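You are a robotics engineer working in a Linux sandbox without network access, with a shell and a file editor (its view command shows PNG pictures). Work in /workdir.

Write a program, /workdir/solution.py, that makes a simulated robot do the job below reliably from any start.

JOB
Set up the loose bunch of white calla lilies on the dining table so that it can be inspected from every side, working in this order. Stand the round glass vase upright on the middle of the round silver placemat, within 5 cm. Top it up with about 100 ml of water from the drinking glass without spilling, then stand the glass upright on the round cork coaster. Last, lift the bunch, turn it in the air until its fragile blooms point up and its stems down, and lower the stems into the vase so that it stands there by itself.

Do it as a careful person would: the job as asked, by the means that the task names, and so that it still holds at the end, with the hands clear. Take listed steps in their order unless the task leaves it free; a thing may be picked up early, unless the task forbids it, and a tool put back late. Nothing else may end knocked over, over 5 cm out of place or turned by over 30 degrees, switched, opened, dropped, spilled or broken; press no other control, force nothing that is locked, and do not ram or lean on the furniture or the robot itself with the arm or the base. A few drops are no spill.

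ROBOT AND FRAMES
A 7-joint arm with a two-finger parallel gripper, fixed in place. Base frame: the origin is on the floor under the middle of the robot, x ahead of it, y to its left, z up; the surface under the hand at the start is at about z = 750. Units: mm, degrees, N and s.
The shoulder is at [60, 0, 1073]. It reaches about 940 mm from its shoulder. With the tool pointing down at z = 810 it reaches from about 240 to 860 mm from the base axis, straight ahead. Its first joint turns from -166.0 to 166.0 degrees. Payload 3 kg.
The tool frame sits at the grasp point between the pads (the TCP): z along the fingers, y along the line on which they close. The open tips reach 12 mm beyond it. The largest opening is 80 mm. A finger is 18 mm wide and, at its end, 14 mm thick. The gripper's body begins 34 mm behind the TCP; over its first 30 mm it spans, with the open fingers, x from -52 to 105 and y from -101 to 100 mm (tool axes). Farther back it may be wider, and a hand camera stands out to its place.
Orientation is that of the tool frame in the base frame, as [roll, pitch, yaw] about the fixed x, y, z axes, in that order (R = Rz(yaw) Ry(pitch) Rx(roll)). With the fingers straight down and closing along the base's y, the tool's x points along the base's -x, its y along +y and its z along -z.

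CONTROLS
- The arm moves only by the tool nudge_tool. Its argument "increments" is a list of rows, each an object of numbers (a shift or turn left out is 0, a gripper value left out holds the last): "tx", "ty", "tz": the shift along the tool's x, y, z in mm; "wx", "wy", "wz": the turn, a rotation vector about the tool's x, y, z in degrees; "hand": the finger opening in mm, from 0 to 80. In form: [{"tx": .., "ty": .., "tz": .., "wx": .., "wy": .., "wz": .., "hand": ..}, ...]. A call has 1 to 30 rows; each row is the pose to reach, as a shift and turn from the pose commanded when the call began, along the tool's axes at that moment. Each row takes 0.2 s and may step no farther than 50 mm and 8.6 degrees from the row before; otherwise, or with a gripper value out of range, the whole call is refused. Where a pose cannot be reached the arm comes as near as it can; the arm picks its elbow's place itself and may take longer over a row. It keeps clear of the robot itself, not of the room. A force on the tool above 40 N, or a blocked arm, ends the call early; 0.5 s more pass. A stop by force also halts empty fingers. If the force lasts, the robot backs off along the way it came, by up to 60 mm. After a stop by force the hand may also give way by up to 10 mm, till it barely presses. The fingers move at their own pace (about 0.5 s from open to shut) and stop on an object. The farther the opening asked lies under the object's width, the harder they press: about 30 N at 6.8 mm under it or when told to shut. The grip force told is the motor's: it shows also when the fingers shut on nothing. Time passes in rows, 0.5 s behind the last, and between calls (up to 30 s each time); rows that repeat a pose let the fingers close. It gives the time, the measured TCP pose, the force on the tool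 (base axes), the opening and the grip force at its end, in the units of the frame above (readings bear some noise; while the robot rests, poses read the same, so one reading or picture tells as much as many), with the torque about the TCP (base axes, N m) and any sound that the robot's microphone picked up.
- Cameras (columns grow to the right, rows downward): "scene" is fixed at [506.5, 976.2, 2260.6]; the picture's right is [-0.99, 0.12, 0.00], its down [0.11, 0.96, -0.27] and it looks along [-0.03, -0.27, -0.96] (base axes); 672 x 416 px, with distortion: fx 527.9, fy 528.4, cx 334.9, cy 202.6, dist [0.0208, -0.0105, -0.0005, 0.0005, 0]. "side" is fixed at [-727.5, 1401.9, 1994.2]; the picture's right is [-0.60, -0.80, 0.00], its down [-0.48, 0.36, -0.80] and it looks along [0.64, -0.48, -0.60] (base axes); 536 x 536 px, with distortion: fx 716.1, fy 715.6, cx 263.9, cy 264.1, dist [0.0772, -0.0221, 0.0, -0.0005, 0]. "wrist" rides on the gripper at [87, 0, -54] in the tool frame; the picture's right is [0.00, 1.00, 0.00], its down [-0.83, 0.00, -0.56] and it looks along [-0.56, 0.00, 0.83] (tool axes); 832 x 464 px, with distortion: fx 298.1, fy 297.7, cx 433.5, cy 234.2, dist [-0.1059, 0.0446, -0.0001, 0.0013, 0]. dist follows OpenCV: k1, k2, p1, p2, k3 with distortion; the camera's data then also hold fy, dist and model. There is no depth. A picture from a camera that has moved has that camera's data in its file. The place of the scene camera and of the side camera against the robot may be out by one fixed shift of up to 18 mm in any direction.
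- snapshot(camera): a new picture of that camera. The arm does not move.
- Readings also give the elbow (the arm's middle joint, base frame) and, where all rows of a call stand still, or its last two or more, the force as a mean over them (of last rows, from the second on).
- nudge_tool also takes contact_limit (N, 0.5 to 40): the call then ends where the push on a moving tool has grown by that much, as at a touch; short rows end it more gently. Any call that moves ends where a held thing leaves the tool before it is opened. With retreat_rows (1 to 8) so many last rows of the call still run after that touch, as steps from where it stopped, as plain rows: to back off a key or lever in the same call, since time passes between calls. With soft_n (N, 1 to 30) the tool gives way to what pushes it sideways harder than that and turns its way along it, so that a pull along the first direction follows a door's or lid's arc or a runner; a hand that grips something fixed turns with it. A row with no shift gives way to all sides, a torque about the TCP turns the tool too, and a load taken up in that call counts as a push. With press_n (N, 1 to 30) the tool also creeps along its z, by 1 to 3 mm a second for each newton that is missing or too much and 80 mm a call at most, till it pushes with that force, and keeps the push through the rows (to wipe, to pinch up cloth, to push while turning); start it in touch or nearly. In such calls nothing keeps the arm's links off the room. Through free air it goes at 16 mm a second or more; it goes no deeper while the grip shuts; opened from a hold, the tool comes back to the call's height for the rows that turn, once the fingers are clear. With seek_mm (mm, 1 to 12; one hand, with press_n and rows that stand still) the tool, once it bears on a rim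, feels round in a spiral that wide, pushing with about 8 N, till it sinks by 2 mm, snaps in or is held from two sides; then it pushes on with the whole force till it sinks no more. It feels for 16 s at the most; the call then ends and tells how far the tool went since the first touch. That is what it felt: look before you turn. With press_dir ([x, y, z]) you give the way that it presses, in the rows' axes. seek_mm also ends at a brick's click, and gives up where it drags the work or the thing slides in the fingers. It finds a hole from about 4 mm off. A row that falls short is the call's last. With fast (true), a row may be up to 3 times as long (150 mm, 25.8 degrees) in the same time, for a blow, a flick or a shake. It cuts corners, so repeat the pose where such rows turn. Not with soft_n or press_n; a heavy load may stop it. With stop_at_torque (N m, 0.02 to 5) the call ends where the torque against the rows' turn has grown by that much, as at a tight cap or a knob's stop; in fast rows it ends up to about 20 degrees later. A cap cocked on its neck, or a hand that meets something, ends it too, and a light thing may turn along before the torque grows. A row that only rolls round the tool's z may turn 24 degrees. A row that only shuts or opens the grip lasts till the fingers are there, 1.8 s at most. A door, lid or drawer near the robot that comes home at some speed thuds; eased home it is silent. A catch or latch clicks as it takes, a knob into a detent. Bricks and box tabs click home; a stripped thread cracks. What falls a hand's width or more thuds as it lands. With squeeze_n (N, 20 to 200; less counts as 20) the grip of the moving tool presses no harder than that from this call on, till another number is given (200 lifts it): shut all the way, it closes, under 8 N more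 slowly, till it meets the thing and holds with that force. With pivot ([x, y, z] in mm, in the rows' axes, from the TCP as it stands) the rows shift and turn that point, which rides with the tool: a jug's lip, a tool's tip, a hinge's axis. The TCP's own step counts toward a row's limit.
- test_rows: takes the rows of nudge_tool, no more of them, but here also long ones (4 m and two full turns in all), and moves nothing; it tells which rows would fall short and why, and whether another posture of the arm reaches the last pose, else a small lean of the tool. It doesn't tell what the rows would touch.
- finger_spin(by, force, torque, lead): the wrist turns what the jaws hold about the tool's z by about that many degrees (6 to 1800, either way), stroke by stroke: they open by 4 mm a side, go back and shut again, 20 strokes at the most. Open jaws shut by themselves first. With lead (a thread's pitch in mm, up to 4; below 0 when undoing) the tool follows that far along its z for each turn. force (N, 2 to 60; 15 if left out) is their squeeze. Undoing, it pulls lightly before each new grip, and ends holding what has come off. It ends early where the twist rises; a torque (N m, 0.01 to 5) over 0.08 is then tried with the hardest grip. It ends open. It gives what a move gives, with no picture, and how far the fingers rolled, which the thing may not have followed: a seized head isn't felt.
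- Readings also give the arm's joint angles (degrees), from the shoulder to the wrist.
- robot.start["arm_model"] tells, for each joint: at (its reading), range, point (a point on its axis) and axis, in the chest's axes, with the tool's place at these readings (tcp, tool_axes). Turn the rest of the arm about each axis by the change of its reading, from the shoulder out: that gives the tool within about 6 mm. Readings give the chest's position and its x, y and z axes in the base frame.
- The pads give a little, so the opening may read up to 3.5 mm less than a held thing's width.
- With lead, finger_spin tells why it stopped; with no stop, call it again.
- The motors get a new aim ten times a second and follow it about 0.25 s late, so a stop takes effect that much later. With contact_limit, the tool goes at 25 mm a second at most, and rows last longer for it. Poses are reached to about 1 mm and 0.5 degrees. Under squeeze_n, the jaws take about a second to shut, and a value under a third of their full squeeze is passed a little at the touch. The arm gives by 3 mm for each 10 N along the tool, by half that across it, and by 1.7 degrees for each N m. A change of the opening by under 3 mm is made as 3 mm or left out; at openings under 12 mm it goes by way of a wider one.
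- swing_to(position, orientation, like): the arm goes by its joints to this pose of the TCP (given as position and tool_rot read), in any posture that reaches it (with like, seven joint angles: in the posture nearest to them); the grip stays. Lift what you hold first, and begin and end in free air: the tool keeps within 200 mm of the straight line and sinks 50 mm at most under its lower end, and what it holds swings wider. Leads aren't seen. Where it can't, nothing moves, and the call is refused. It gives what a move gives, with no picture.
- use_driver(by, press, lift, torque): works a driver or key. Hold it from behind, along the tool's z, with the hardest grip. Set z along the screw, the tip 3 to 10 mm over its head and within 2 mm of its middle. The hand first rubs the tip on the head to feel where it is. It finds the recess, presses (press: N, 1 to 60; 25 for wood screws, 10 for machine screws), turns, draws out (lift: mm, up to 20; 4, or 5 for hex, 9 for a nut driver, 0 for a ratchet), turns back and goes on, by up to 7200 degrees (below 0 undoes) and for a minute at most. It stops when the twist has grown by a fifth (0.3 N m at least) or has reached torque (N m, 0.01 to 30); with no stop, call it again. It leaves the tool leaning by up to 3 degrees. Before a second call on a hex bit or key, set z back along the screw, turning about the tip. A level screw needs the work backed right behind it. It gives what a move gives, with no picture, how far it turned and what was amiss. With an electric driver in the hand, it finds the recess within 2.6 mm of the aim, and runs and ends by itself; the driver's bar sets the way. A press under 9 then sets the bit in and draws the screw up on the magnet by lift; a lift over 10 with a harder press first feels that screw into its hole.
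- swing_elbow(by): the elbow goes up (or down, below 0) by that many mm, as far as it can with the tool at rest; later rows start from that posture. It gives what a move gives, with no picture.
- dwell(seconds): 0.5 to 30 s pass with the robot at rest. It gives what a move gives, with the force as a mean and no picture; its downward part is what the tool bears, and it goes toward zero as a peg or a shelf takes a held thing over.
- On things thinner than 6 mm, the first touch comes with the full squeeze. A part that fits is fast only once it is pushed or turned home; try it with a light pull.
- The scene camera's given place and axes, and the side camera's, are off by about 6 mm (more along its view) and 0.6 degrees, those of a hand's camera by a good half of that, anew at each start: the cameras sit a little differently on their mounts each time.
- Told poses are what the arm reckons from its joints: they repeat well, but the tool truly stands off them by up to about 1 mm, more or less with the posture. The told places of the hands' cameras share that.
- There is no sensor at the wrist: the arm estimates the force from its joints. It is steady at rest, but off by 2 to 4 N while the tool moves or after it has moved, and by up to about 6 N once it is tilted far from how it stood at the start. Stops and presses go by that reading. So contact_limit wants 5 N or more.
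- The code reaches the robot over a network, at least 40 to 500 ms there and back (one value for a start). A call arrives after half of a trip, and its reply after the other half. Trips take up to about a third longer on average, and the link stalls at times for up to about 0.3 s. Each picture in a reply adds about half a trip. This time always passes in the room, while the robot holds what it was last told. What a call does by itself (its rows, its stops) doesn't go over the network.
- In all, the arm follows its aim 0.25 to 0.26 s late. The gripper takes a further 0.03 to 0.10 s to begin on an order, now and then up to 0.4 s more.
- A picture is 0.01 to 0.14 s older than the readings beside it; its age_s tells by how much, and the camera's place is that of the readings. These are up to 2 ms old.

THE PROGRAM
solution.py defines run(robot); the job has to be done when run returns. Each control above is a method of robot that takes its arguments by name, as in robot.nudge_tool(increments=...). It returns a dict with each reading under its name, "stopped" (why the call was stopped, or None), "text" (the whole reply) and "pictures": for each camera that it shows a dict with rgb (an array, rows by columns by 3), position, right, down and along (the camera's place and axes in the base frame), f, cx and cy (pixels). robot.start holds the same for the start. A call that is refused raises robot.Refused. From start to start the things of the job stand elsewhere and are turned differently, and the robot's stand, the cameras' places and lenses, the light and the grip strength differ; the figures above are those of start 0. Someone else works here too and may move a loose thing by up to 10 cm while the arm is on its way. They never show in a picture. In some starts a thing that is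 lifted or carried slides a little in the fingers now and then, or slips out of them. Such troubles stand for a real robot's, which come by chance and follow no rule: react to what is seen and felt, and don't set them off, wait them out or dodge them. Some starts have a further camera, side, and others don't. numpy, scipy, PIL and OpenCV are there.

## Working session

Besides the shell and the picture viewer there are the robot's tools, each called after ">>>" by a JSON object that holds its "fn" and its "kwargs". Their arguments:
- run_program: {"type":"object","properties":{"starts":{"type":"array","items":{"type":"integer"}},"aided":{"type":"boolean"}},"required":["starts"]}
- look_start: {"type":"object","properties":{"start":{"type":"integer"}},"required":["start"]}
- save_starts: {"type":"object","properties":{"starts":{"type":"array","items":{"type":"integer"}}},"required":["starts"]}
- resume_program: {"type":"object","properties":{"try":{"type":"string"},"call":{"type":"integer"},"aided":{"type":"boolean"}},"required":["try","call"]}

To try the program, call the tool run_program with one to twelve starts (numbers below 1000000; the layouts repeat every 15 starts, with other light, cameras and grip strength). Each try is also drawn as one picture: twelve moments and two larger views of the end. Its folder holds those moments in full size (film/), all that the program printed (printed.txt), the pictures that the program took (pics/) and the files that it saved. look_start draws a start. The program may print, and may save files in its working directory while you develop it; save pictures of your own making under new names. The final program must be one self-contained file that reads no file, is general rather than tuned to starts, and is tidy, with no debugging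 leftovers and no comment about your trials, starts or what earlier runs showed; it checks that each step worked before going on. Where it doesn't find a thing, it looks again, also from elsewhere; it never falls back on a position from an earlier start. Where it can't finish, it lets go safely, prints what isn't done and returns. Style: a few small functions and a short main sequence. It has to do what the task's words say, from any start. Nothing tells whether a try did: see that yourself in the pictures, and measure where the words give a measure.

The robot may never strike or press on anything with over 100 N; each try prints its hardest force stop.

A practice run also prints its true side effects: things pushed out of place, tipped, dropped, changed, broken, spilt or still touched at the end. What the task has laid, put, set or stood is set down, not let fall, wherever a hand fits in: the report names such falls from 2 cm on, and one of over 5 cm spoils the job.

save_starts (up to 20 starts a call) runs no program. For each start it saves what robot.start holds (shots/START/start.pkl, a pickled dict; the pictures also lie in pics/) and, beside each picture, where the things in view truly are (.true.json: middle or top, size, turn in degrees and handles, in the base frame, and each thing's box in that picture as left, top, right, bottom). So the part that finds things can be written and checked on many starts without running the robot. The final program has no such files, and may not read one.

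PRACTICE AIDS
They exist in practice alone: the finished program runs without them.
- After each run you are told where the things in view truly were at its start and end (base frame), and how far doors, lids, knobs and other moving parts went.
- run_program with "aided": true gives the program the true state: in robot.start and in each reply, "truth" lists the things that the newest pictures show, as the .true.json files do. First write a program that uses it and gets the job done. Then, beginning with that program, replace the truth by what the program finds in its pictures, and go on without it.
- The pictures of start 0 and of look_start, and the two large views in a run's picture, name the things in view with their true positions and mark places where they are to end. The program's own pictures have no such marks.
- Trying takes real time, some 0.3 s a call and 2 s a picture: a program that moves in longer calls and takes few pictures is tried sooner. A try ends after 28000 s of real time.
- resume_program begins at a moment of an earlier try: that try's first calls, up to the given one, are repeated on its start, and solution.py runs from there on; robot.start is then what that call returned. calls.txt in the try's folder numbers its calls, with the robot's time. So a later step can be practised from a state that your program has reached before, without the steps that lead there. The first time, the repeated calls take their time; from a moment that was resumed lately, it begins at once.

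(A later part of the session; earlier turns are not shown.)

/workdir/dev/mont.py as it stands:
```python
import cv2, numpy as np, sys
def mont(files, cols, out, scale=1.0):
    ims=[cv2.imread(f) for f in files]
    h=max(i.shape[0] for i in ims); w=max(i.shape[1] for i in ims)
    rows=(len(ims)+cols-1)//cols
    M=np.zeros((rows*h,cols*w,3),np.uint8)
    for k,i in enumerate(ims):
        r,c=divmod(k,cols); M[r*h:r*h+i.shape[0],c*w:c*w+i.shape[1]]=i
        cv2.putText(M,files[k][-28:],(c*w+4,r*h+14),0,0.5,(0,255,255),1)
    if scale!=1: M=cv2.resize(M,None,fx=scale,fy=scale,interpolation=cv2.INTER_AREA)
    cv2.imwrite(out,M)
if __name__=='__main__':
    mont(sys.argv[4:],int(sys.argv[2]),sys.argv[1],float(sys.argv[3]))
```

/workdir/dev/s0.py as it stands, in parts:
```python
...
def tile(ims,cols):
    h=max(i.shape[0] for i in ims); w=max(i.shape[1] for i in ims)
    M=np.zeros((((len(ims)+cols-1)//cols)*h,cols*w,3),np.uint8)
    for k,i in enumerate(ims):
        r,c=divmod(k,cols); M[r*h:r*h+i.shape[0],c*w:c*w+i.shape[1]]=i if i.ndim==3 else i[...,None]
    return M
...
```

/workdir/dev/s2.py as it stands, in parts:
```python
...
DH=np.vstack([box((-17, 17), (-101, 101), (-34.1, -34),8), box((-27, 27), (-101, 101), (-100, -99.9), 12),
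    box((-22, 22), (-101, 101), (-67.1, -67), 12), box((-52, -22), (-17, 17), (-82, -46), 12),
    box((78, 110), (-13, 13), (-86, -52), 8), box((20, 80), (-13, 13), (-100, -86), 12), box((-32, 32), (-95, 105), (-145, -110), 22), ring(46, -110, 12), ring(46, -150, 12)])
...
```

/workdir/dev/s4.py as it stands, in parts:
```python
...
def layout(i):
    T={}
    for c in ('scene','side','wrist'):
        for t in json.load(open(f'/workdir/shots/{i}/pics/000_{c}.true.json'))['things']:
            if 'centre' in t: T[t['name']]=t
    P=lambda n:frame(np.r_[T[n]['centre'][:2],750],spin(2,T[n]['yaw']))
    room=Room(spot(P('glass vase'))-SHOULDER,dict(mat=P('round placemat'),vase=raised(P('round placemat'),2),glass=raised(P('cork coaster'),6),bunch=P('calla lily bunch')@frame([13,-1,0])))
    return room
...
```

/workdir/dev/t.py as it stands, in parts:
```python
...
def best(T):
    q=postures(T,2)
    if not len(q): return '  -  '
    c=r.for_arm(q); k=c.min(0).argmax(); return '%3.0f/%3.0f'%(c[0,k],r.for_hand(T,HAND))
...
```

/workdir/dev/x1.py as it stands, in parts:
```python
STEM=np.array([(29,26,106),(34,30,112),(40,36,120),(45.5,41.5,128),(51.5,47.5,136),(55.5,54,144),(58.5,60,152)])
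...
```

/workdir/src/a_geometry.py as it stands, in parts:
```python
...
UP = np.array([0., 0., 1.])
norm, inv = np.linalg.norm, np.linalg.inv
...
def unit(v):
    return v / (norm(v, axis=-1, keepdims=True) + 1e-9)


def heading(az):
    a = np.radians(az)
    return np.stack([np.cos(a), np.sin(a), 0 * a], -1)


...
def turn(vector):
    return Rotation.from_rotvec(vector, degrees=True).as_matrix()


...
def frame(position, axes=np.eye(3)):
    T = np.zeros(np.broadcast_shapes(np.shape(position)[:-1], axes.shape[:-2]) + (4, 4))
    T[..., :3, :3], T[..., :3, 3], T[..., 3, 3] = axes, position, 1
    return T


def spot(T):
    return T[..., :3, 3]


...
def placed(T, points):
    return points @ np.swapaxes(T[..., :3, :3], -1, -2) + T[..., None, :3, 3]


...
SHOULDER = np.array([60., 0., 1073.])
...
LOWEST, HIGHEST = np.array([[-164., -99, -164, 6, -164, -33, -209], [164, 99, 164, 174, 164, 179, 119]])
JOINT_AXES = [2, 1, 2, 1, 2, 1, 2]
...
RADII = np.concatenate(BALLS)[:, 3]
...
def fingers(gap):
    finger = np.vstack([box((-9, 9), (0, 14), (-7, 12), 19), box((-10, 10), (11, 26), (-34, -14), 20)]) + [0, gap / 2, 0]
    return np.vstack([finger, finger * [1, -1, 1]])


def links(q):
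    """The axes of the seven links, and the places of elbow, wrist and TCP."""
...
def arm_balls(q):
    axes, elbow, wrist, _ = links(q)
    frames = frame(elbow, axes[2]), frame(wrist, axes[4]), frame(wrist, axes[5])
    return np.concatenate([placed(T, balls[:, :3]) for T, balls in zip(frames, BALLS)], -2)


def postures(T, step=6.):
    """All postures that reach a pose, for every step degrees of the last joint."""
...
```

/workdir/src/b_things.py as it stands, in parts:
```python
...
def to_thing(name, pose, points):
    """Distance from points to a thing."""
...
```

```bash
cd /workdir; cat src/h_steps.py src/z_aided.py
```

```text
# ---------------------------------------------------------------- the vase

VASE_ENTRY_GAP, LOW_CARRY = 45, 14


def vase_goal(room):
    """The middle of the mat; a little short of it where that lies at the end of the arm's reach."""
    short = np.clip(apart(room['mat'], frame(SHOULDER)) - 790, 0, 28)
    return outward(room['mat']) @ frame([-short, 0, MAT_TOP])


def vase_way_out(vase, grip):
    return [outward(vase) @ frame([-back, 0, up]) @ grip for back, up in ((0, 0), (0, 35), (15, 90), (50, 170))]


def plan_vase(room):
    """Ways to take the vase from inside, with the fingers as steep as the reach allows, and to carry it to the mat."""
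    start, goal, options = outward(room['vase']), vase_goal(room), []
    for dip, rolls in ((90, range(0, 360, 30)), (84, (0, 180)), (77, (0, 180)), (68, (0, 180))):
        for roll in rolls:
            grip = frame(UP * (VASE_TOP - 4), tool_axes(0, dip, roll))
            coming, at_grip, above = ways_in(room, 'vase', vase_way_out(start, grip), most=12)
            if len(coming):
                going, there, carry = best_carry(room, at_grip, raised(start, LOW_CARRY), raised(goal, LOW_CARRY), ('vase', grip))
                leaving, _ = room.rate(there, vase_way_out(goal, grip), spare=['vase'])
                options += [(c, q, (grip, carry)) for c, q in zip(together(coming, going, leaving), above)]
        if any(option[0] > 8 for option in options):
            break
    return options


def stand_vase_on_mat(arm, room):
    grip, carry = travel(arm, room, plan_vase(room))
    arm.grip(VASE_ENTRY_GAP)
    for k in (2, 1):
        way = vase_way_out(room['vase'], grip)
        arm.move(way[k])
        arm.way_back = way[k:]
        check(arm, room, 'vase')
    arm.move(outward(room['vase']) @ grip, step=5, contact_limit=8)
    arm.grip(80)
    for pose in carry:
        if not 66 < arm.gap < 76:
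            raise Trouble('the vase is not on the fingers')
        arm.move(pose @ grip, step=10)
    arm.lower_to(raised(carry[-1] @ grip, -LOW_CARRY - 2))
    arm.grip(VASE_ENTRY_GAP)
    room.things['vase'] = vase_goal(room)
    arm.move(*vase_way_out(room['vase'], grip)[1:])


# ---------------------------------------------------------------- the glass

GLASS_GRIP = frame([-5, 0, 56], tool_axes(0, 12))
LIP = np.array([GLASS_RADIUS, 0, GLASS_TOP])


def glass_way_out(glass):
    return [glass @ frame([-back, 0, up]) @ GLASS_GRIP for back, up in ((0, 0), (55, 11), (75, 75), (75, 220))]


def pouring(vase, tilt, swerve=0):
    """The glass's pose at a tilt toward the vase's x axis.

    From 24 degrees on its lip is over the mouth, and it goes round the vase by swerve degrees.
    """
    lip = [-18 - 3.5 * max(24 - tilt, 0), 0, VASE_TOP + 13 + 36 / np.tan(np.radians(max(tilt, 24)))]
    return facing(vase, bearing(vase[:3, 0]) + swerve * np.clip((tilt - 24) / 55, 0, 1)) @ frame(lip, spin(1, tilt)) @ frame(-LIP)


def beside(vase):
    """Where the glass waits, just off the mat, before and after it pours."""
    pose = pouring(vase, 0)
    pose[2, 3] = TABLE + MAT_TOP + LOW_CARRY
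    return pose


def plan_set_down(room, q, start):
    """The best way (clearance, poses) for the glass from start to just above the coaster."""
    best = 0, None
    for az in bearing(start[:3, 0]) + np.array(sorted(range(-135, 136, 15), key=abs)):
        goal = raised(facing(room['coaster'], az), COASTER_TOP)
        going, there, carry = best_carry(room, q[None], start, raised(goal, LOW_CARRY - 4), ('glass', GLASS_GRIP))
        leaving, _ = room.but(glass=goal).rate(there[going > best[0]], glass_way_out(goal), spare=['glass'])
        if len(leaving) and together(going, leaving)[0] > best[0] + 1:
            best = together(going, leaving)[0], carry
    return best


def plan_glass(room):
    """Ways to take the glass from the side, to pour away from the hand and to go on to the coaster."""
    load, grips, pours = ('glass', GLASS_GRIP), [], []
    for az in range(0, 360, 15):
        coming, at_grip, above = ways_in(room, 'glass', glass_way_out(facing(room['glass'], az)))
        if len(coming):
            grips.append((az, coming, at_grip, above))
    for az, coming, at_grip, above in sorted(grips, key=lambda grip: -grip[1].max())[:8]:
        for pour_az in range(az - 120, az + 121, 15):
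            vase = facing(room['vase'], pour_az)
            going, there, carry = best_carry(room, at_grip, raised(facing(room['glass'], az), LOW_CARRY + 2), beside(vase), load)
            for swerve in (0, -40, 40) if going.max() > 2.5 else ():
                tilts = [beside(vase)] + [pouring(vase, tilt, swerve) for tilt in (0, 24, 45, 65, 85)]
                tilting, _ = room.rate(there, tilts @ GLASS_GRIP, spare=['vase'], load=load)
                clearances = together(coming, going, tilting)
                k = clearances.argmax()
                pours.append((clearances[k], above[k], there[k], (az, pour_az, swerve, carry)))
                if tilting[k] > 12:
                    break
    return [(together(clearance, plan_set_down(room, there, plan[-1][-1])[0]), above, plan)
            for clearance, above, there, plan in sorted(pours, key=lambda pour: -pour[0])[:5]]


def holds_glass(arm):
    if not 61 < arm.gap < 73:
        raise Trouble('the glass is not in the fingers')


def take_glass(arm, room):
    """Grips the glass; gives the direction to pour in and the way to the vase."""
    arm.grip(80)
    az, pour_az, swerve, carry = travel(arm, room, plan_glass(room))
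    for k in (3, 2, 1):
        way = glass_way_out(facing(room['glass'], az))
        arm.move(way[k])
        arm.way_back = way[k:]
        check(arm, room, 'glass')
    way = glass_way_out(facing(room['glass'], az))
    arm.move(way[0], step=5, contact_limit=8)
    arm.way_back = way[1:]
    arm.grip(0)
    holds_glass(arm)
    return pour_az, swerve, carry


def pour(arm, vase, swerve, grip, keep_ml, now_ml):
    """Tilts the glass over the vase until keep_ml are left in it, and rights it again."""
    first, last = tilt_that_keeps(now_ml) - 6, tilt_that_keeps(keep_ml)
    arm.move(pouring(vase, 0) @ grip, step=10)
    for tilts in (np.arange(2, first, 2), np.r_[np.arange(first, last, 1), [last] * 15], np.r_[np.arange(last, 0, -2.5), 0]):
        stopped = arm.follow([pouring(vase, tilt, swerve) @ grip for tilt in tilts])
        if stopped:
            raise Trouble(stopped)
        arm.look()
    arm.move(beside(vase) @ grip, step=10)


def top_up_vase(arm, room):
    pour_az, swerve, carry = take_glass(arm, room)
    now_ml = water_up_to(water_level(arm.look(), arm.pose @ inv(GLASS_GRIP)))
    grip = GLASS_GRIP
    for pose in carry:
        arm.move(pose @ grip, step=10)
    holds_glass(arm)
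    check(arm, room, 'vase')
    pour(arm, facing(room['vase'], pour_az), swerve, grip, now_ml - POUR_ML, now_ml)
    arm.look()
    _, carry = plan_set_down(room, arm.joints, arm.pose @ inv(grip))
    for pose in carry[1:]:
        arm.move(pose @ grip, step=10)
    holds_glass(arm)
    arm.look()
    arm.lower_to(raised(arm.pose, -LOW_CARRY))
    arm.grip(80)
    room.things['glass'] = arm.pose @ inv(grip)
    for pose in glass_way_out(room['glass'])[1:]:
        arm.move(pose, step=10)
        arm.look()


# ---------------------------------------------------------------- the bunch

STEM_GAP = 26
# Grips along one outer stem, above the height of the vase's rim: the hand's side, dip and roll, and the TCP.
# Then the way out from under the blooms, as shifts and turns in the bunch's axes.
STEM_GRIPS = [
    ([11, -19, 29], [56, 52, 135], [[20, 3, 1, -3, -5, -3], [50, 10, 6, -4, -11, -4], [91, 16, 13, -6, -17, -4], [188, -10, 59, -4, -23, -12]]),
    ([92, -13, -166], [-20, 57, 135], [[-1, 25, 2, 7, -2, 0], [-2, 51, 5, 14, -4, 0], [-2, 86, 4, 20, -9, 2], [-2, 148, 4, 30, -12, 2]]),
    ([92, -19, 14], [-20, 57, 135], [[0, 22, -7, 5, 1, 0], [0, 45, -14, 9, 2, 0], [-1, 91, -17, 14, 3, 7], [-2, 162, -17, 18, 4, 8]]),
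    ([52, -12, 178], [53, 49, 134], [[15, 22, 1, 6, -5, 0], [30, 45, 1, 13, -10, 1], [48, 71, 1, 17, -11, 1], [62, 128, 2, 19, -11, -1]])]
OVER_THE_RIM = VASE_TOP + 25


def stem_ways():
    """For each grip the tool's poses in the bunch's frame, from the grip outward."""
    for (side, dip, roll), tcp, steps in STEM_GRIPS:
        axes = tool_axes(side + 180, dip, roll)
        way = [frame(np.add(tcp, step[:3]), turn(step[3:]) @ axes) for step in [[0] * 6] + steps]
        yield np.array(way + [raised(way[-1], 200)])


def plan_bunch(room):
    """Ways to take the bunch by a stem and to seat it in the vase, turned so that its blooms are clear."""
    options, bunch = [], room['bunch']
    for way in stem_ways():
        coming, at_grip, above = ways_in(room, 'bunch', bunch @ way)
        for az in range(0, 360, 10) if len(coming) else ():
            goal = raised(facing(room['vase'], az), VASE_FLOOR)
            carry = [bunch, raised(bunch, OVER_THE_RIM), raised(goal, OVER_THE_RIM - VASE_FLOOR), goal]
            going, there = room.rate(at_grip, carry @ way[0], spare=['vase'], load=('bunch', way[0]))
            leaving = room.but(bunch=goal).rate(there, goal @ way, spare=['bunch'])[0] if going.max() > 1 else going
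            options += [(c, q, (way, az)) for c, q in zip(together(coming, going, leaving) * 1.5, above)]
    return options


def holds_stem(arm):
    if not 8 < arm.gap < 16:
        raise Trouble('the stem is not in the fingers')


def set_bunch_in_vase(arm, room):
    way, az = travel(arm, room, plan_bunch(room))
    arm.grip(STEM_GAP)
    for k in (5, 4, 3, 2, 1):
        arm.move(room['bunch'] @ way[k], step=20 if k > 2 else 6)
        arm.way_back = room['bunch'] @ way[k:]
        check(arm, room, 'bunch')
    arm.move(room['bunch'] @ way[0], step=3)
    arm.way_back = room['bunch'] @ way[1:]
    arm.grip(0)
    holds_stem(arm)
    arm.look()
    arm.move(raised(arm.pose, 20), step=3)
    arm.look()
    arm.move(raised(room['bunch'] @ way[0], OVER_THE_RIM), step=8)
    holds_stem(arm)
    goal = raised(facing(room['vase'], az), VASE_FLOOR)
    arm.move(raised(goal, OVER_THE_RIM - VASE_FLOOR) @ way[0], step=10)
    holds_stem(arm)
    arm.look()
    arm.move(raised(goal, 60) @ way[0], step=5)
    arm.look()
    arm.lower_to(raised(goal, -2) @ way[0])
    arm.grip(STEM_GAP)
    room.things['bunch'] = goal
    arm.look()
    arm.move(*(goal @ way[1:]), step=8)


import pickle, time, traceback
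NAMES = {'mat': 'round placemat', 'coaster': 'cork coaster', 'vase': 'glass vase', 'glass': 'drinking glass', 'bunch': 'calla lily bunch'}
LOG, TRUTH = [], {}
def note_truth(truth):
    for t in truth or ():
        for k, n in NAMES.items():
            if t['name'] == n and 'centre' in t: TRUTH[k] = t
def true_pose(name):
    t = TRUTH[name]; T = frame(np.r_[t['centre'][:2], TABLE if name != 'vase' else t['foot_top_z'][0]], spin(2, t['yaw']))
    return T @ frame([13, -1, 0]) if name == 'bunch' else T
class Spy:
    def __init__(self, robot):
        self.r, self.start, self.Refused, self.last, self.tag = robot, robot.start, robot.Refused, robot.start, ''
        note_truth(robot.start.get('truth'))
    def __getattr__(self, name):
        def call(**kw):
            reply = getattr(self.r, name)(**kw); old = dict(TRUTH); note_truth(reply.get('truth'))
            if name == 'snapshot':
                LOG.append(dict(camera=kw['camera'], tag=self.tag, truth=dict(TRUTH), q=self.last['joint angles'], p=self.last['position'], rot=self.last['tool_rot'], gap=self.last['finger_gap'], time=self.last['time']))
            else:
                self.last = reply
                if reply['stopped'] and 'as much as was asked' not in reply['stopped']: print('  STOP', self.tag, reply['time'], reply['stopped'][:90])
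                if name == 'swing_to' and np.abs(np.subtract(reply['joint angles'], kw['like'])).max() > 6: print('  swing off', np.subtract(reply['joint angles'], kw['like']).round())
            for k in old:
                d = np.subtract(TRUTH[k]['centre'], old[k]['centre'])
                if k != self.tag and norm(d) > 3: print('  MOVED', k, d, 'in', self.tag, 't', self.last['time'], 'tcp', np.round(self.last['position']), 'from', old[k]['centre'], 'yaw', old[k]['yaw'], TRUTH[k]['yaw'])
            return reply
        return call
def check(arm, room, name):
    arm.look(); T = true_pose(name)
    if apart(T, room[name]) > 20:
        print('  MOVED', name, spot(T) - spot(room[name]), 'yaw', TRUTH[name]['yaw'], 't', arm.state['time'], 'tcp', spot(arm.pose).round()); raise Trouble('moved')
    room.things[name] = T
def water_level(view, glass): return 56.
def find(arm, room, *names):
    views = []
    for k in range(2):
        views.append(look_down_on(arm, room, np.array([spot(true_pose(n)) for n in names]) + 50 * UP, views)); arm.look('scene')
        room.things.update({n: true_pose(n) for n in NAMES})
def fake_clutter(room):
    W = lambda x, y: spot(room['mat']) + spin(2, TRUTH['mat']['yaw'] + 90) @ np.array([x - 616, y - 484, 0])
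    posts = [(W(-40, 310), 35, 70), (W(-270, 370), 90, 220), (W(800, 690), 70, 250), (W(840, 800), 70, 250), (W(900, 680), 70, 250)]
    room.clutter = [lambda P: np.min([to_post(P, *p) for p in posts], 0)]
def run(robot):
    warnings.simplefilter('ignore')
    robot = Spy(robot); arm = Arm(robot); arm.look(); arm.look('scene')
    room = Room(spot(true_pose('vase')) - SHOULDER)
    try:
        find(arm, room, 'vase', 'glass', 'coaster', 'mat'); fake_clutter(room)
        for step, name, names in ((stand_vase_on_mat, 'vase', ()), (top_up_vase, 'glass', ('glass', 'coaster')), (set_bunch_in_vase, 'bunch', ('bunch', 'vase'))):
            robot.tag = name
            for attempt in range(2):
                try:
                    arm.way_back = []
                    if names or attempt: find(arm, room, *(names or (name, 'mat')))
                    t = time.process_time(); step(arm, room); t2 = TRUTH[name]
                    print(name, 'done t', arm.state['time'], 'cpu %.0f' % (time.process_time() - t), t2['centre'], 'tilt', t2['tilt']); break
                except Trouble as trouble:
                    print('TROUBLE', name, trouble, arm.state['time'], arm.gap, TRUTH[name]['centre'], TRUTH[name]['tilt'])
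                    if str(trouble) != 'moved': arm.look(); return
                    arm.move(*arm.way_back)
        robot.tag = 'end'; look_down_on(arm, room, spot(room['vase'])[None] + 50 * UP); arm.look('scene')
    finally:
        pickle.dump(LOG, open('log.pkl', 'wb'))
```

```bash
cd /workdir; cat dev/s0.py dev/s2.py dev/s4.py dev/x1.py dev/fake.py; cat dev/p1.py | head -80
```

```text
import glob
for f in sorted(glob.glob('/workdir/src/[a-y]_*.py')): exec(open(f).read())
warnings.simplefilter('ignore')
D=np.load('/workdir/dev/D3.npy').astype('f'); org=np.array([-300,-250,-60.])
def sdf(P): return ndimage.map_coordinates(D,((P-org)/2).reshape(-1,3).T,order=1,mode='nearest').reshape(P.shape[:-1])
def tile(ims,cols):
    h=max(i.shape[0] for i in ims); w=max(i.shape[1] for i in ims)
    M=np.zeros((((len(ims)+cols-1)//cols)*h,cols*w,3),np.uint8)
    for k,i in enumerate(ims):
        r,c=divmod(k,cols); M[r*h:r*h+i.shape[0],c*w:c*w+i.shape[1]]=i if i.ndim==3 else i[...,None]
    return M
import json,pickle,os
def load(f):
    d=json.load(open(f[:-4]+'.json')); d['rgb']=cv2.imread(f)[...,::-1].copy(); return d
def run_views(folder):
    L=pickle.load(open(folder+'/log.pkl','rb')); F=sorted(f for f in glob.glob(folder+'/pics/*.png') if not os.path.basename(f).startswith('000'))
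    assert len(L)==len(F),(len(L),len(F))
    P=[load(f) for f in F]; errs=[mount_error(p) for p,e in zip(P,L) if e['camera']=='wrist' and e['gap']>79][:5]; m=np.median(errs,0)
    for f,p,e in zip(F,P,L):
        e['file']=f; e['view']=View(p,m if e['camera']=='wrist' else (0,0,0)); e['tool']=frame(e['p'],Rotation.from_euler('xyz',e['rot'],degrees=True).as_matrix()); e['picture']=p
    return L
def true_of(e,name):
    t=e['truth'][name]; T=frame(np.r_[t['centre'][:2],TABLE if name not in('vase','glass') else t['foot_top_z'][0]],spin(2,t['yaw']))
    return T@frame([13,-1,0]) if name=='bunch' else T
def draw(im,view,P,col,closed=False,s=1):
    uv=view.project(P)*s
    if (uv>-3000).all(): cv2.polylines(im,[np.int32(uv*8)],closed,col,1,cv2.LINE_AA,3)
exec(open('/workdir/dev/s0.py').read())
STEM={'C':np.array([(29,26,106),(34,30,112),(40,36,120),(45.5,41.5,128),(51.5,47.5,136),(55.5,54,144),(58.5,60,152)]),
'D':np.array([(-12,35,104),(-13,39,112),(-15,45,120),(-17,49.5,128),(-19.5,54,136),(-22,60,144),(-25,67,152),(-27,74,160)])}
DH=np.vstack([box((-17, 17), (-101, 101), (-34.1, -34),8), box((-27, 27), (-101, 101), (-100, -99.9), 12),
    box((-22, 22), (-101, 101), (-67.1, -67), 12), box((-52, -22), (-17, 17), (-82, -46), 12),
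    box((78, 110), (-13, 13), (-86, -52), 8), box((20, 80), (-13, 13), (-100, -86), 12), box((-32, 32), (-95, 105), (-145, -110), 22), ring(46, -110, 12), ring(46, -150, 12)])
COM=np.array([5,15,195.])
def grip_pose(name,flip,h,az,dip,s):
    S=STEM[name]; f=lambda z:np.array([np.interp(z,S[:,2],S[:,k]) for k in range(3)])
    a,d=np.radians(az),np.radians(dip); z=-np.array([np.cos(a)*np.cos(d),np.sin(a)*np.cos(d),np.sin(d)])
    y=unit(np.cross(z,f(h+5)-f(h-5)))*flip
    return frame(f(h)-z*s,np.stack([np.cross(y,z),y,z],-1))
def torque(T): 
    m=np.cross(COM-spot(T),-UP)@T[:3,:3]; return m
if __name__=='__main__':
 for name,azs in (('C',range(-12,100,6)),('D',range(54,170,6))):
  for flip in (1,-1):
    print(name,'flip',flip)
    for az in azs:
        row=[]
        for h in (114,120,126,132,138):
            best=(-99,)
            for dip in np.arange(-24,22,1.5):
              for s in (0,3):
                T=grip_pose(name,flip,h,az,dip,s); P=placed(T,DH); F=placed(T,fingers(24))
                tb=min(P[:,2].min(),spot(T)[2]+252*np.sin(np.radians(dip))-48)-4
                PF=np.vstack([P,F])+7*UP; rr=np.hypot(PF[:,0],PF[:,1]); v=to_thing('vase',np.eye(4),PF+8*UP); v=np.where(rr<42,99,v).min()
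                c=min(sdf(P).min(),sdf(F).min()+8,tb+8,v+6)
                if c>best[0]: best=(c,dip,torque(T),T[2,0],sdf(P).min())
            row.append('%3.0f/%3.0f d%3.0f t%3.0f,%3.0f'%(best[0],best[4],best[1],abs(best[2][1]),abs(best[2][2])))
        if max(float(r.split('/')[0]) for r in row)>1: print('%4d'%az,'up' if best[3]>0 else 'dn',' | '.join(row))
import sys,json
exec(open('/workdir/dev/s2.py').read().split("if __name__")[0])
def layout(i):
    T={}
    for c in ('scene','side','wrist'):
        for t in json.load(open(f'/workdir/shots/{i}/pics/000_{c}.true.json'))['things']:
            if 'centre' in t: T[t['name']]=t
    P=lambda n:frame(np.r_[T[n]['centre'][:2],750],spin(2,T[n]['yaw']))
    room=Room(spot(P('glass vase'))-SHOULDER,dict(mat=P('round placemat'),vase=raised(P('round placemat'),2),glass=raised(P('cork coaster'),6),bunch=P('calla lily bunch')@frame([13,-1,0])))
    return room
if __name__=='__main__':
  for i in (0,1,2,6,14,5,12):
    room=layout(i); print('layout',i)
    for az in range(-100,-27,8):
        row=[]
        for h,dip in ((50,10),(56,4),(62,0),(68,0)):
            R=tool_axes(az+180,dip,-(az+68)*0.45); G=frame(UP*h-R[:,2]*6,R); u=heading(az)
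            way=room['bunch']@np.array([frame(u*b+UP*up)@G for b,up in ((0,0),(80,0),(150,10),(170,250))])
            c,q,ab=ways_in(room,'bunch',way)
            hb=min(sdf(placed(frame(u*b)@G,DH)).min() for b in range(0,150,10))
            row.append('%3.0f arm %4.1f %-32s'%(hb,c.max() if len(c) else 0,q[0].round().astype(int) if len(c) else ''))
        print(az,'|'.join(row))
STEM=np.array([(29,26,106),(34,30,112),(40,36,120),(45.5,41.5,128),(51.5,47.5,136),(55.5,54,144),(58.5,60,152)])
def grip_pose(flip,h,az,dip,s,droll=0):
    S=STEM; f=lambda z:np.array([np.interp(z,S[:,2],S[:,k]) for k in range(3)])
    a,d=np.radians(az),np.radians(dip); z=-np.array([np.cos(a)*np.cos(d),np.sin(a)*np.cos(d),np.sin(d)])
    y=unit(np.cross(z,f(h+5)-f(h-5)))*flip
    return frame(f(h)-z*s,np.stack([np.cross(y,z),y,z],-1)@spin(2,droll))
def show(robot,arm,tag,G,cam='scene'):
    robot.snapshot(camera=cam); t=TRUTH['bunch']; r=arm.state; B=arm.pose@inv(G)
    print(tag,'gap',r['finger_gap'],'tilt',t['tilt'],'yaw %.0f'%(t['yaw']-bearing(B[:3,0])),'off',(t['centre']-placed(B,np.array([[-13,1,153.]]))[0]).round(),end=' | ')
def trial(robot,arm,*par):
    robot.snapshot(camera='scene'); B=true_pose('bunch'); G=grip_pose(*par); print(par,end=' ')
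    if TRUTH['bunch']['tilt']>2: print('tipped'); return
    back=frame(heading(par[2])*22)
    arm.move(B@back@G,step=5); arm.move(B@G,step=3); show(robot,arm,'at',G,'wrist')
    arm.grip(0); T=arm.pose
    for up in (14,26):
        arm.follow(leg(arm.pose,raised(T,up),3)); show(robot,arm,up,G)
        if TRUTH['bunch']['tilt']>7: break
    else:
        arm.follow([raised(T,up) for up in (34,42,34,26,34,42,34,26)]); show(robot,arm,'shake',G)
    print()
    arm.follow(leg(arm.pose,T,3)); arm.grip(24); robot.snapshot(camera='scene')
    if TRUTH['bunch']['tilt']<3: arm.move(true_pose('bunch')@back@G,step=4)
def run(robot):
    warnings.simplefilter('ignore')
    robot=Spy(robot); robot.tag='bunch'; arm=Arm(robot); par=(1,122,13,-16,5); G=grip_pose(*par)
    robot.snapshot(camera='scene'); B=true_pose('bunch')
    arm.move(B@frame(heading(par[2])*22)@G,step=5); arm.move(B@G,step=3); arm.grip(30)
    u=heading(13); v=heading(103); R=G[:3,:3]
    probes=[('fwd',lambda k:frame(-u*3*k)@G),('+y',lambda k:frame(v*2.5*k)@G),('-y',lambda k:frame(-v*2.5*k)@G),('up',lambda k:frame(UP*3*k)@G),
       ('roll+',lambda k:G@frame([0,0,0],spin(2,3*k))),('roll-',lambda k:G@frame([0,0,0],spin(2,-3*k))),('az-',lambda k:frame(spot(G),spin(2,-3*k)@R)),('dip+',lambda k:frame(spot(G),turn(v*-3*k)@R))]
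    for name,f in probes:
        robot.snapshot(camera='scene'); B=true_pose('bunch'); t0=TRUTH['bunch']; arm.move(B@G,step=3); print(name,end=': ')
        for k in (1,2,3,4):
            arm.move(B@f(k),step=2); robot.snapshot(camera='scene'); t=TRUTH['bunch']; d=np.subtract(t['centre'],t0['centre'])
            print(k,d.astype(int),int(t['yaw']-t0['yaw']),t['tilt'],end=' | ')
            if norm(d)>2.1 or t['tilt']>1: break
        print(); arm.move(B@G,step=3)
import sys,json,pickle,os,numpy as np,time
src=open('/workdir/solution.py').read(); exec(src)
os.chdir('/tmp')
class Fake:
    class Refused(Exception): pass
    def __init__(s,i):
        s.start=pickle.load(open(f'/workdir/shots/{i}/start.pkl','rb')); s.q=np.array(s.start['joint angles']); s.gap=80; s.t=0; s.calls=0; s.pics=0
        T={}
        for c in ('scene','side','wrist'):
            for t in json.load(open(f'/workdir/shots/{i}/pics/000_{c}.true.json'))['things']:
                if 'centre' in t: T[t['name']]=t
        s.T=T; s.start['truth']=list(T.values()); s.cmd=tool_pose(s.q); s.held=None
    def reply(s):
        T=tool_pose(s.q); s.calls+=1
        if s.held:
            n,g=s.held; P=T@g; t=dict(s.T[NAMES[n]]); 
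            if n=='bunch': P=P@frame([-13,1,0])
            t.update(centre=[*spot(P)[:2].round(),t['centre'][2]],yaw=round(bearing(P[:3,0]))); s.T[NAMES[n]]=t
        return {'position':spot(T),'tool_rot':Rotation.from_matrix(T[:3,:3]).as_euler('xyz',degrees=True),'joint angles':s.q,'finger_gap':s.gap,'stopped':None,'time':round(s.t),'truth':list(s.T.values())}
    def nudge_tool(s,increments,**k):
        D=[frame([r.get(a,0) for a in('tx','ty','tz')],turn([r.get(a,0) for a in('wx','wy','wz')])) for r in increments]
        for a,b in zip([np.eye(4)]+D,D):
            d=inv(a)@b
            assert norm(spot(d))<50 and norm(turn_of(d[:3,:3]))<8.6,(spot(d),turn_of(d[:3,:3]))
        path=s.cmd@np.array(D); Q,m=track(s.q,path); s.q=Q[-1]; s.cmd=tool_pose(s.q); s.t+=.2*len(D)+.7
        if m>3: print('  MISS',m)
        if 'hand' in increments[0]:
            g=increments[0]['hand']; s.held=None; s.gap=g
            for n,w,at in (('vase',71,80),('glass',67,0),('bunch',11,0)):
                P=true_pose(n)
                if g==at and apart(P,s.cmd)<(20 if n!='bunch' else 90) and spot(s.cmd)[2]<900: s.held=n,inv(s.cmd)@P; s.gap=w
        return s.reply()
    def swing_to(s,position,orientation,like): s.q=np.array(like); s.cmd=tool_pose(s.q); s.t+=2; return s.reply()
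    def snapshot(s,camera): s.pics+=1; return {'pictures':s.start['pictures']}
_travel=travel
def travel(arm,room,options):
    print('    options',len(options),'best %.1f'%max([o[0] for o in options]+[0]),end=' '); p=_travel(arm,room,options); print(arm.joints.round(),[x for x in p if np.isscalar(x)]); return p
for i in map(int,sys.argv[1].split(',')):
    print('== start',i); TRUTH.clear(); f=Fake(i); run(f); print('calls',f.calls,'pics',f.pics,flush=True)
import sys,time
exec(open('dev/common.py').read()); exec(open('dev/bunch.py').read()); exec(open('dev/plan.py').read())
STEM={'C':np.array([(34,30,112),(40,36,120),(45.5,41.5,128),(51.5,47.5,136),(55.5,54,144),(58.5,60,152)]),
'D':np.array([(-13,39,112),(-15,45,120),(-17,49.5,128),(-19.5,54,136),(-22,60,144),(-25,67,152),(-27,74,160)])}
def place(i):
    t=truth(i); b=t['calla lily bunch']; Y=turn(UP,b['yaw']); return np.r_[b['centre'][:2],750]+Y@[13,-1,0],Y,np.r_[t['round placemat']['centre'][:2],807]
def nrm(v): return v/np.linalg.norm(v,axis=-1,keepdims=True)
HC=hand_cloud(16); FC=finger_cloud(26,7)
def paths(X,S,side,c,Y):
    f=lambda z:np.stack([np.interp(z,S[:,2],S[:,k]) for k in range(3)],-1)
    h,az,dip,s=X[:,:4].T; a,d=np.radians(az),np.radians(dip)
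    z=-np.c_[np.cos(a)*np.cos(d),np.sin(a)*np.cos(d),np.sin(d)]; y=nrm(np.cross(z,f(h+5)-f(h-5)))*side
    R=np.stack([np.cross(y,z),y,z],-1); p=f(h)-z*s[:,None]
    W=np.concatenate([np.zeros((len(X),1,6)),np.cumsum(X[:,5:].reshape(len(X),-1,6),1)],1)
    W=np.concatenate([W,W[:,-1:]+[0,0,250,0,0,0]],1)
    D=np.concatenate([W[:,:1]]+[W[:,k:k+1]+(W[:,k+1:k+2]-W[:,k:k+1])*(np.arange(1,n+1)/n)[:,None] for k,n in enumerate((3,4,4,4,5))],1)
    P=(p[:,None]+D[...,:3])@Y.T+c; Rs=Y@Rot.from_rotvec(np.radians(D[...,3:].reshape(-1,3))).as_matrix().reshape(len(X),-1,3,3)@R[:,None]
    return P,Rs
def evaluate(X,S,side,c,Y,m,q0,full=False):
    P,Rs=paths(X,S,side,c,Y)
    Hh=HC@np.swapaxes(Rs,-1,-2)+P[:,:,None]; Ff=FC@np.swapaxes(Rs[:,:5],-1,-2)+P[:,:5,None]
    hb=bunch_d(Hh,c,Y).min(-1); hv=np.minimum(ball_d(Hh,m,76),Hh[...,2]-750).min(-1); fb=bunch_d(Ff,c,Y).min(-1)
    q=np.tile(q0,(len(X),1)); q[:,6]+=X[:,4]
    Q,E=track(q,[(P[:,0],Rs[:,0])]*2+[(P[:,k],Rs[:,k]) for k in range(P.shape[1])]); Q,E=Q[:,2:],E[:,2:]
    B=arm_balls(Q); ab=(bunch_d(B,c,Y)-ARM_R).min(-1); av=(ball_d(B,m,76)-ARM_R).min(-1); at=(B[...,2]-750-ARM_R).min(-1)
    lim=np.minimum(Q-Q_LO,Q_HI-Q).min(-1)
    h,s=X[:,0],X[:,3]
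    terms=np.concatenate([hb,hv*.6,fb*1.5+3,ab*.6,av*.6,at*.6,lim*3,30-E*15,(np.c_[h-126,142-h]*3+4),np.c_[s+3,5-s]*4+4],1)
    if full: return 'hb %.0f hv %.0f fb %.0f ab %.0f av %.0f at %.0f lim %.0f E %.1f q %s'%(hb.min(),hv.min(),fb.min(),ab.min(),av.min(),at.min(),lim.min(),E.max(),Q[0,0].round())
    return -2*np.log(np.exp(np.clip(-terms/2,-50,200)).sum(1))-0.01*np.abs(X[:,5:]).sum(1)*0.3,Q[:,0]
def optimise(name,side,az,dip,c,Y,m,rng,iters=45,N=60):
    S=STEM[name]; u=heading(az)
    x=np.r_[135,az,dip,2,0,np.r_[u*25,0,0,0],np.r_[u*50,0,0,0],np.r_[u*50,0,0,0],np.r_[u*50+UP*30,0,0,0]]
    P,Rs=paths(x[None],S,side,c,Y); Q=postures(P[0,0],Rs[0,0],step=3)
    if not len(Q): return []
    B=arm_balls(Q); d=(np.minimum(np.minimum(bunch_d(B,c,Y),ball_d(B,m,76)),B[...,2]-750)-ARM_R).min(-1)+np.minimum(np.minimum(Q-Q_LO,Q_HI-Q).min(1),10)
    seeds=[]
    for k in np.argsort(-d):
        if all(np.abs(Q[k]-s)[3:].max()>60 for s in seeds) and d[k]>-25: seeds.append(Q[k])
    out=[]
    for q0 in seeds[:3]:
        mu=x.copy(); sg=np.r_[2,4,2,1,5,[4,4,4,1.5,1.5,1.5],np.tile([14,14,10,5,5,5],3)]; best=(-1e9,)
        for it in range(iters):
            X=mu+rng.normal(size=(N,len(x)))*sg*(1-it/iters*0.85)*0.7; X[0]=mu
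            s,Qs=evaluate(X,S,side,c,Y,m,q0); o=np.argsort(-s)[:N//6]
            if s[o[0]]>best[0]: best=(s[o[0]],X[o[0]].copy(),q0.copy())
            mu=X[o].mean(0); q0=Qs[o[0]]; mu[4]=0
        out.append((best[0],best[1],evaluate(best[1][None],S,side,c,Y,m,best[2],True)))
    return out
if __name__=='__main__':
  rng=np.random.default_rng(0)
  for i in map(int,sys.argv[1].split(',')):
    c,Y,m=place(i)
    for name,side,az,dip in ([('C',1,11,-15),('C',-1,11,-18),('C',-1,45,-16)] if i!=12 else [('D',-1,100,-16),('D',1,100,-16),('C',1,11,-15)]):
        t=time.time()
        for s,x,txt in optimise(name,side,az,dip,c,Y,m,rng):
            P,Rs=paths(x[None],STEM[name],side,c,Y)
            print(i,name,side,az,'%.1f'%s,x[:4].round(),'camup %.1f'%Rs[0,0,2,0],txt,np.cumsum(x[5:].reshape(-1,6),0).round().astype(int).tolist() if s>-6 else '',flush=True)
```

View /workdir/start0/pics/000_scene.png

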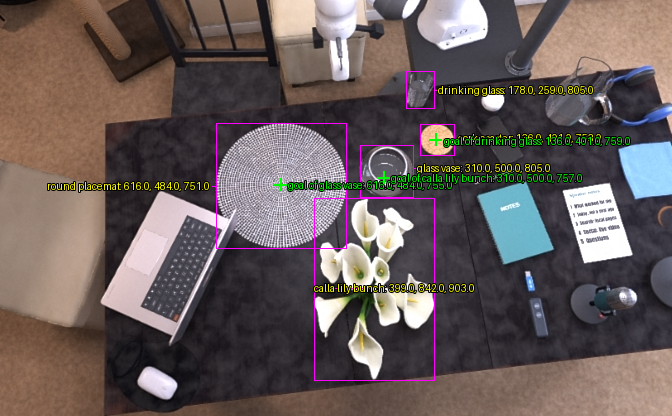

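View /workdir/start0/pics/000_side.png

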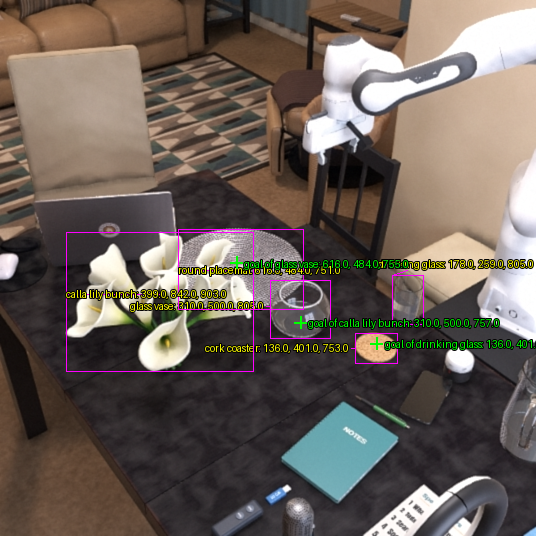

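```bash
cd /workdir; cat > dev/o1.py <<'EOF'
import sys,time
exec(open('/workdir/dev/s4.py').read().split("if __name__")[0])
def to_laptop(L):  # bunch frame
    a=np.array([219,340.]); u=unit(np.array([-280,162.])); v=np.array([u[1],-u[0]])
    d=L[...,:2]-a; s,t=d@u,d@v
    lid=np.sqrt(np.maximum(np.maximum(-s,s-324),0)**2+np.maximum(np.maximum(-t,t-90),0)**2+np.maximum(L[...,2]-232,0)**2)
    return lid
HC=DH[::1]
def paths(X,name,flip):
    S=STEM[name]; f=lambda z:np.stack([np.interp(z,S[:,2],S[:,k]) for k in range(3)],-1)
    h,az,dip,s=X[:,:4].T; a,d=np.radians(az),np.radians(dip)
    z=-np.c_[np.cos(a)*np.cos(d),np.sin(a)*np.cos(d),np.sin(d)]; y=unit(np.cross(z,f(h+5)-f(h-5)))*flip
    R=np.stack([np.cross(y,z),y,z],-1); p=f(h)-z*s[:,None]
    W=np.concatenate([np.zeros((len(X),1,6)),np.cumsum(X[:,5:].reshape(len(X),-1,6),1)],1)
    W=np.concatenate([W,W[:,-1:]+[0,0,200,0,0,0]],1)
    Dd=np.concatenate([W[:,:1]]+[W[:,k:k+1]+(W[:,k+1:k+2]-W[:,k:k+1])*(np.arange(1,n+1)/n)[:,None] for k,n in enumerate((2,3,3,4,4))],1)
    return frame(p[:,None]+Dd[...,:3],turn(Dd[...,3:].reshape(-1,3)).reshape(len(X),-1,3,3)@R[:,None])
def btrack(q,P):
    taken,worst=[],0
    for k in range(P.shape[1]):
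        T=P[:,k]
        for last in (False,)*(5 if k==0 else 3)+(True,):
            axes,elbow,wrist,tcp=links(q); Dm=T[:,:3,:3]@np.swapaxes(axes[6],-1,-2)
            miss=np.concatenate([(spot(T)-tcp)/300,(Dm-np.swapaxes(Dm,-1,-2))[...,[2,0,1],[1,2,0]]/2],-1)
            if not last:
                joints=np.stack([R[...,k] for R,k in zip(axes,JOINT_AXES)],-2); levers=np.stack([tcp-p for p in [SHOULDER]*3+[elbow,wrist,wrist,tcp]],-2)
                J=np.concatenate([np.cross(joints,levers)/300,joints],-1)
                dq=np.degrees(J@np.linalg.solve(np.swapaxes(J,-1,-2)@J+3e-4*np.eye(6),miss[...,None]))[...,0]
                q=np.clip(q+dq/np.maximum(1,np.abs(dq).max(-1,keepdims=True)/12),LOWEST,HIGHEST)
        taken.append(q); worst=np.maximum(worst,300*norm(miss,axis=-1))
    return np.stack(taken,-2),worst
FG=fingers(26)
def evaluate(X,name,flip,B,vase,q0,full=False):
    P=paths(X,name,flip); H=placed(P,HC); F=placed(P[:,:4],FG)
    vd=lambda L:to_thing('vase',frame(vase),L)
    hb=sdf(H).min(-1); hv=np.minimum(np.minimum(vd(H),H[...,2]+4),to_laptop(H)-10).min(-1); fb=sdf(F).min(-1)
    q=np.tile(q0,(len(X),1)); q[:,6]+=X[:,4]; Q,E=btrack(q,B@P)
    L=(arm_balls(Q)-spot(B))@B[:3,:3]
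    ab=(to_thing('bunch',np.eye(4),L)-RADII).min(-1); av=(np.minimum(vd(L),to_laptop(L)-10)-RADII).min(-1); at=(L[...,2]-RADII).min(-1)
    lim=np.minimum(Q-LOWEST,HIGHEST-Q).min(-1); h,s=X[:,0],X[:,3]
    k=np.r_[0,0,np.linspace(1,8,P.shape[1]-2)]
    terms=np.concatenate([hb-k+3,hv*.7,fb*1.5+3,ab*.6,av*.7,at*.6,lim*3,(30-E*15)[:,None],np.c_[h-119,124-h]*4+8,np.c_[s-2,6-s]*4+8],1)
    if full: return 'hb %.0f(%.0f) hv %.0f fb %.0f ab %.0f av %.0f at %.0f lim %.0f E %.1f q %s'%(hb.min(),hb[0,0],hv.min(),fb.min(),ab.min(),av.min(),at.min(),lim.min(),E.max(),Q[0,0].round())
    return -2*np.log(np.exp(np.clip(-terms/2,-50,200)).sum(1))-0.003*np.abs(X[:,5:]).sum(1),Q[:,0]
def optimise(name,flip,az,dip,B,vase,rng,iters=45,N=50,seeds_n=2):
    u=heading(az); x=np.r_[122,az,dip,4,0,np.r_[u*22,0,0,0],np.r_[u*30,0,0,0],np.r_[u*45,0,0,0],np.r_[u*90+UP*40,0,0,0]]
    Q=postures(B@paths(x[None],name,flip)[0,0],3)
    if not len(Q): return []
    L=(arm_balls(Q)-spot(B))@B[:3,:3]
    d=(np.min([to_thing('bunch',np.eye(4),L),to_thing('vase',frame(vase),L),L[...,2],to_laptop(L)],0)-RADII).min(-1)+np.minimum(np.minimum(Q-LOWEST,HIGHEST-Q).min(1),10)
    seeds=[]
    for k in np.argsort(-d):
        if all(np.abs(Q[k]-s)[3:].max()>60 for s in seeds) and d[k]>-25: seeds.append(Q[k])
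    out=[]
    for q0 in seeds[:seeds_n]:
        mu=x.copy(); sg=np.r_[1.5,3,2,1,5,[4,4,4,1.5,1.5,1.5],[6,6,6,3,3,3],np.tile([14,14,10,5,5,5],2)]; best=(-1e9,)
        for it in range(iters):
            X=mu+rng.normal(size=(N,len(x)))*sg*(1-it/iters*0.85)*0.7; X[0]=mu
            s,Qs=evaluate(X,name,flip,B,vase,q0); o=np.argsort(-s)[:N//6]
            if s[o[0]]>best[0]: best=(s[o[0]],X[o[0]].copy(),q0.copy())
            mu=X[o].mean(0); q0=Qs[o[0]]; mu[4]=0
        out.append((best[0],best[1],evaluate(best[1][None],name,flip,B,vase,best[2],True)))
    return out
if __name__=='__main__':
  rng=np.random.default_rng(0)
  for i in map(int,sys.argv[1].split(',')):
    room=layout(i); B=room['bunch']; m=spot(inv(B)@room['vase'])
    for off,oaz in eval(sys.argv[2]):
      for name,flip,az,dip in eval(sys.argv[3]):
        for s,x,txt in optimise(name,flip,az,dip,B,m+off*heading(oaz),rng):
            print(i,(off,oaz),name,flip,az,'%.1f'%s,x[:4].round(),txt,np.cumsum(x[5:].reshape(-1,6),0).round().astype(int).tolist() if s>-6 else '',flush=True)
EOF
export OMP_NUM_THREADS=1 OPENBLAS_NUM_THREADS=1
(time python3 dev/o1.py 0,14 "[(0,0),(28,70)]" "[('C',1,17,-16)]") > /tmp/a.txt 2>&1 &
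(time python3 dev/o1.py 1,5 "[(0,0),(28,70)]" "[('C',1,17,-16)]") > /tmp/b.txt 2>&1; wait; cat /tmp/a.txt /tmp/b.txt
```

```text
Traceback (most recent call last):
  File "/workdir/dev/o1.py", line 2, in <module>
    exec(open('/workdir/dev/s4.py').read().split("if __name__")[0])
    ~~~~^^^^^^^^^^^^^^^^^^^^^^^^^^^^^^^^^^^^^^^^^^^^^^^^^^^^^^^^^^^
  File "<string>", line 2
    exec(open('/workdir/dev/s2.py').read().split("
                                                 ^
SyntaxError: unterminated string literal (detected at line 2)

real	0m0.036s
user	0m0.027s
sys	0m0.008s
Traceback (most recent call last):
  File "/workdir/dev/o1.py", line 2, in <module>
    exec(open('/workdir/dev/s4.py').read().split("if __name__")[0])
    ~~~~^^^^^^^^^^^^^^^^^^^^^^^^^^^^^^^^^^^^^^^^^^^^^^^^^^^^^^^^^^^
  File "<string>", line 2
    exec(open('/workdir/dev/s2.py').read().split("
                                                 ^
SyntaxError: unterminated string literal (detected at line 2)

real	0m0.038s
user	0m0.032s
sys	0m0.004s
```

```bash
cd /workdir; python3 dev/mont.py dev/m.png 3 1 shots/{1,2,5,10,12,14}/pics/000_scene.png
```

```text
(no output)
```

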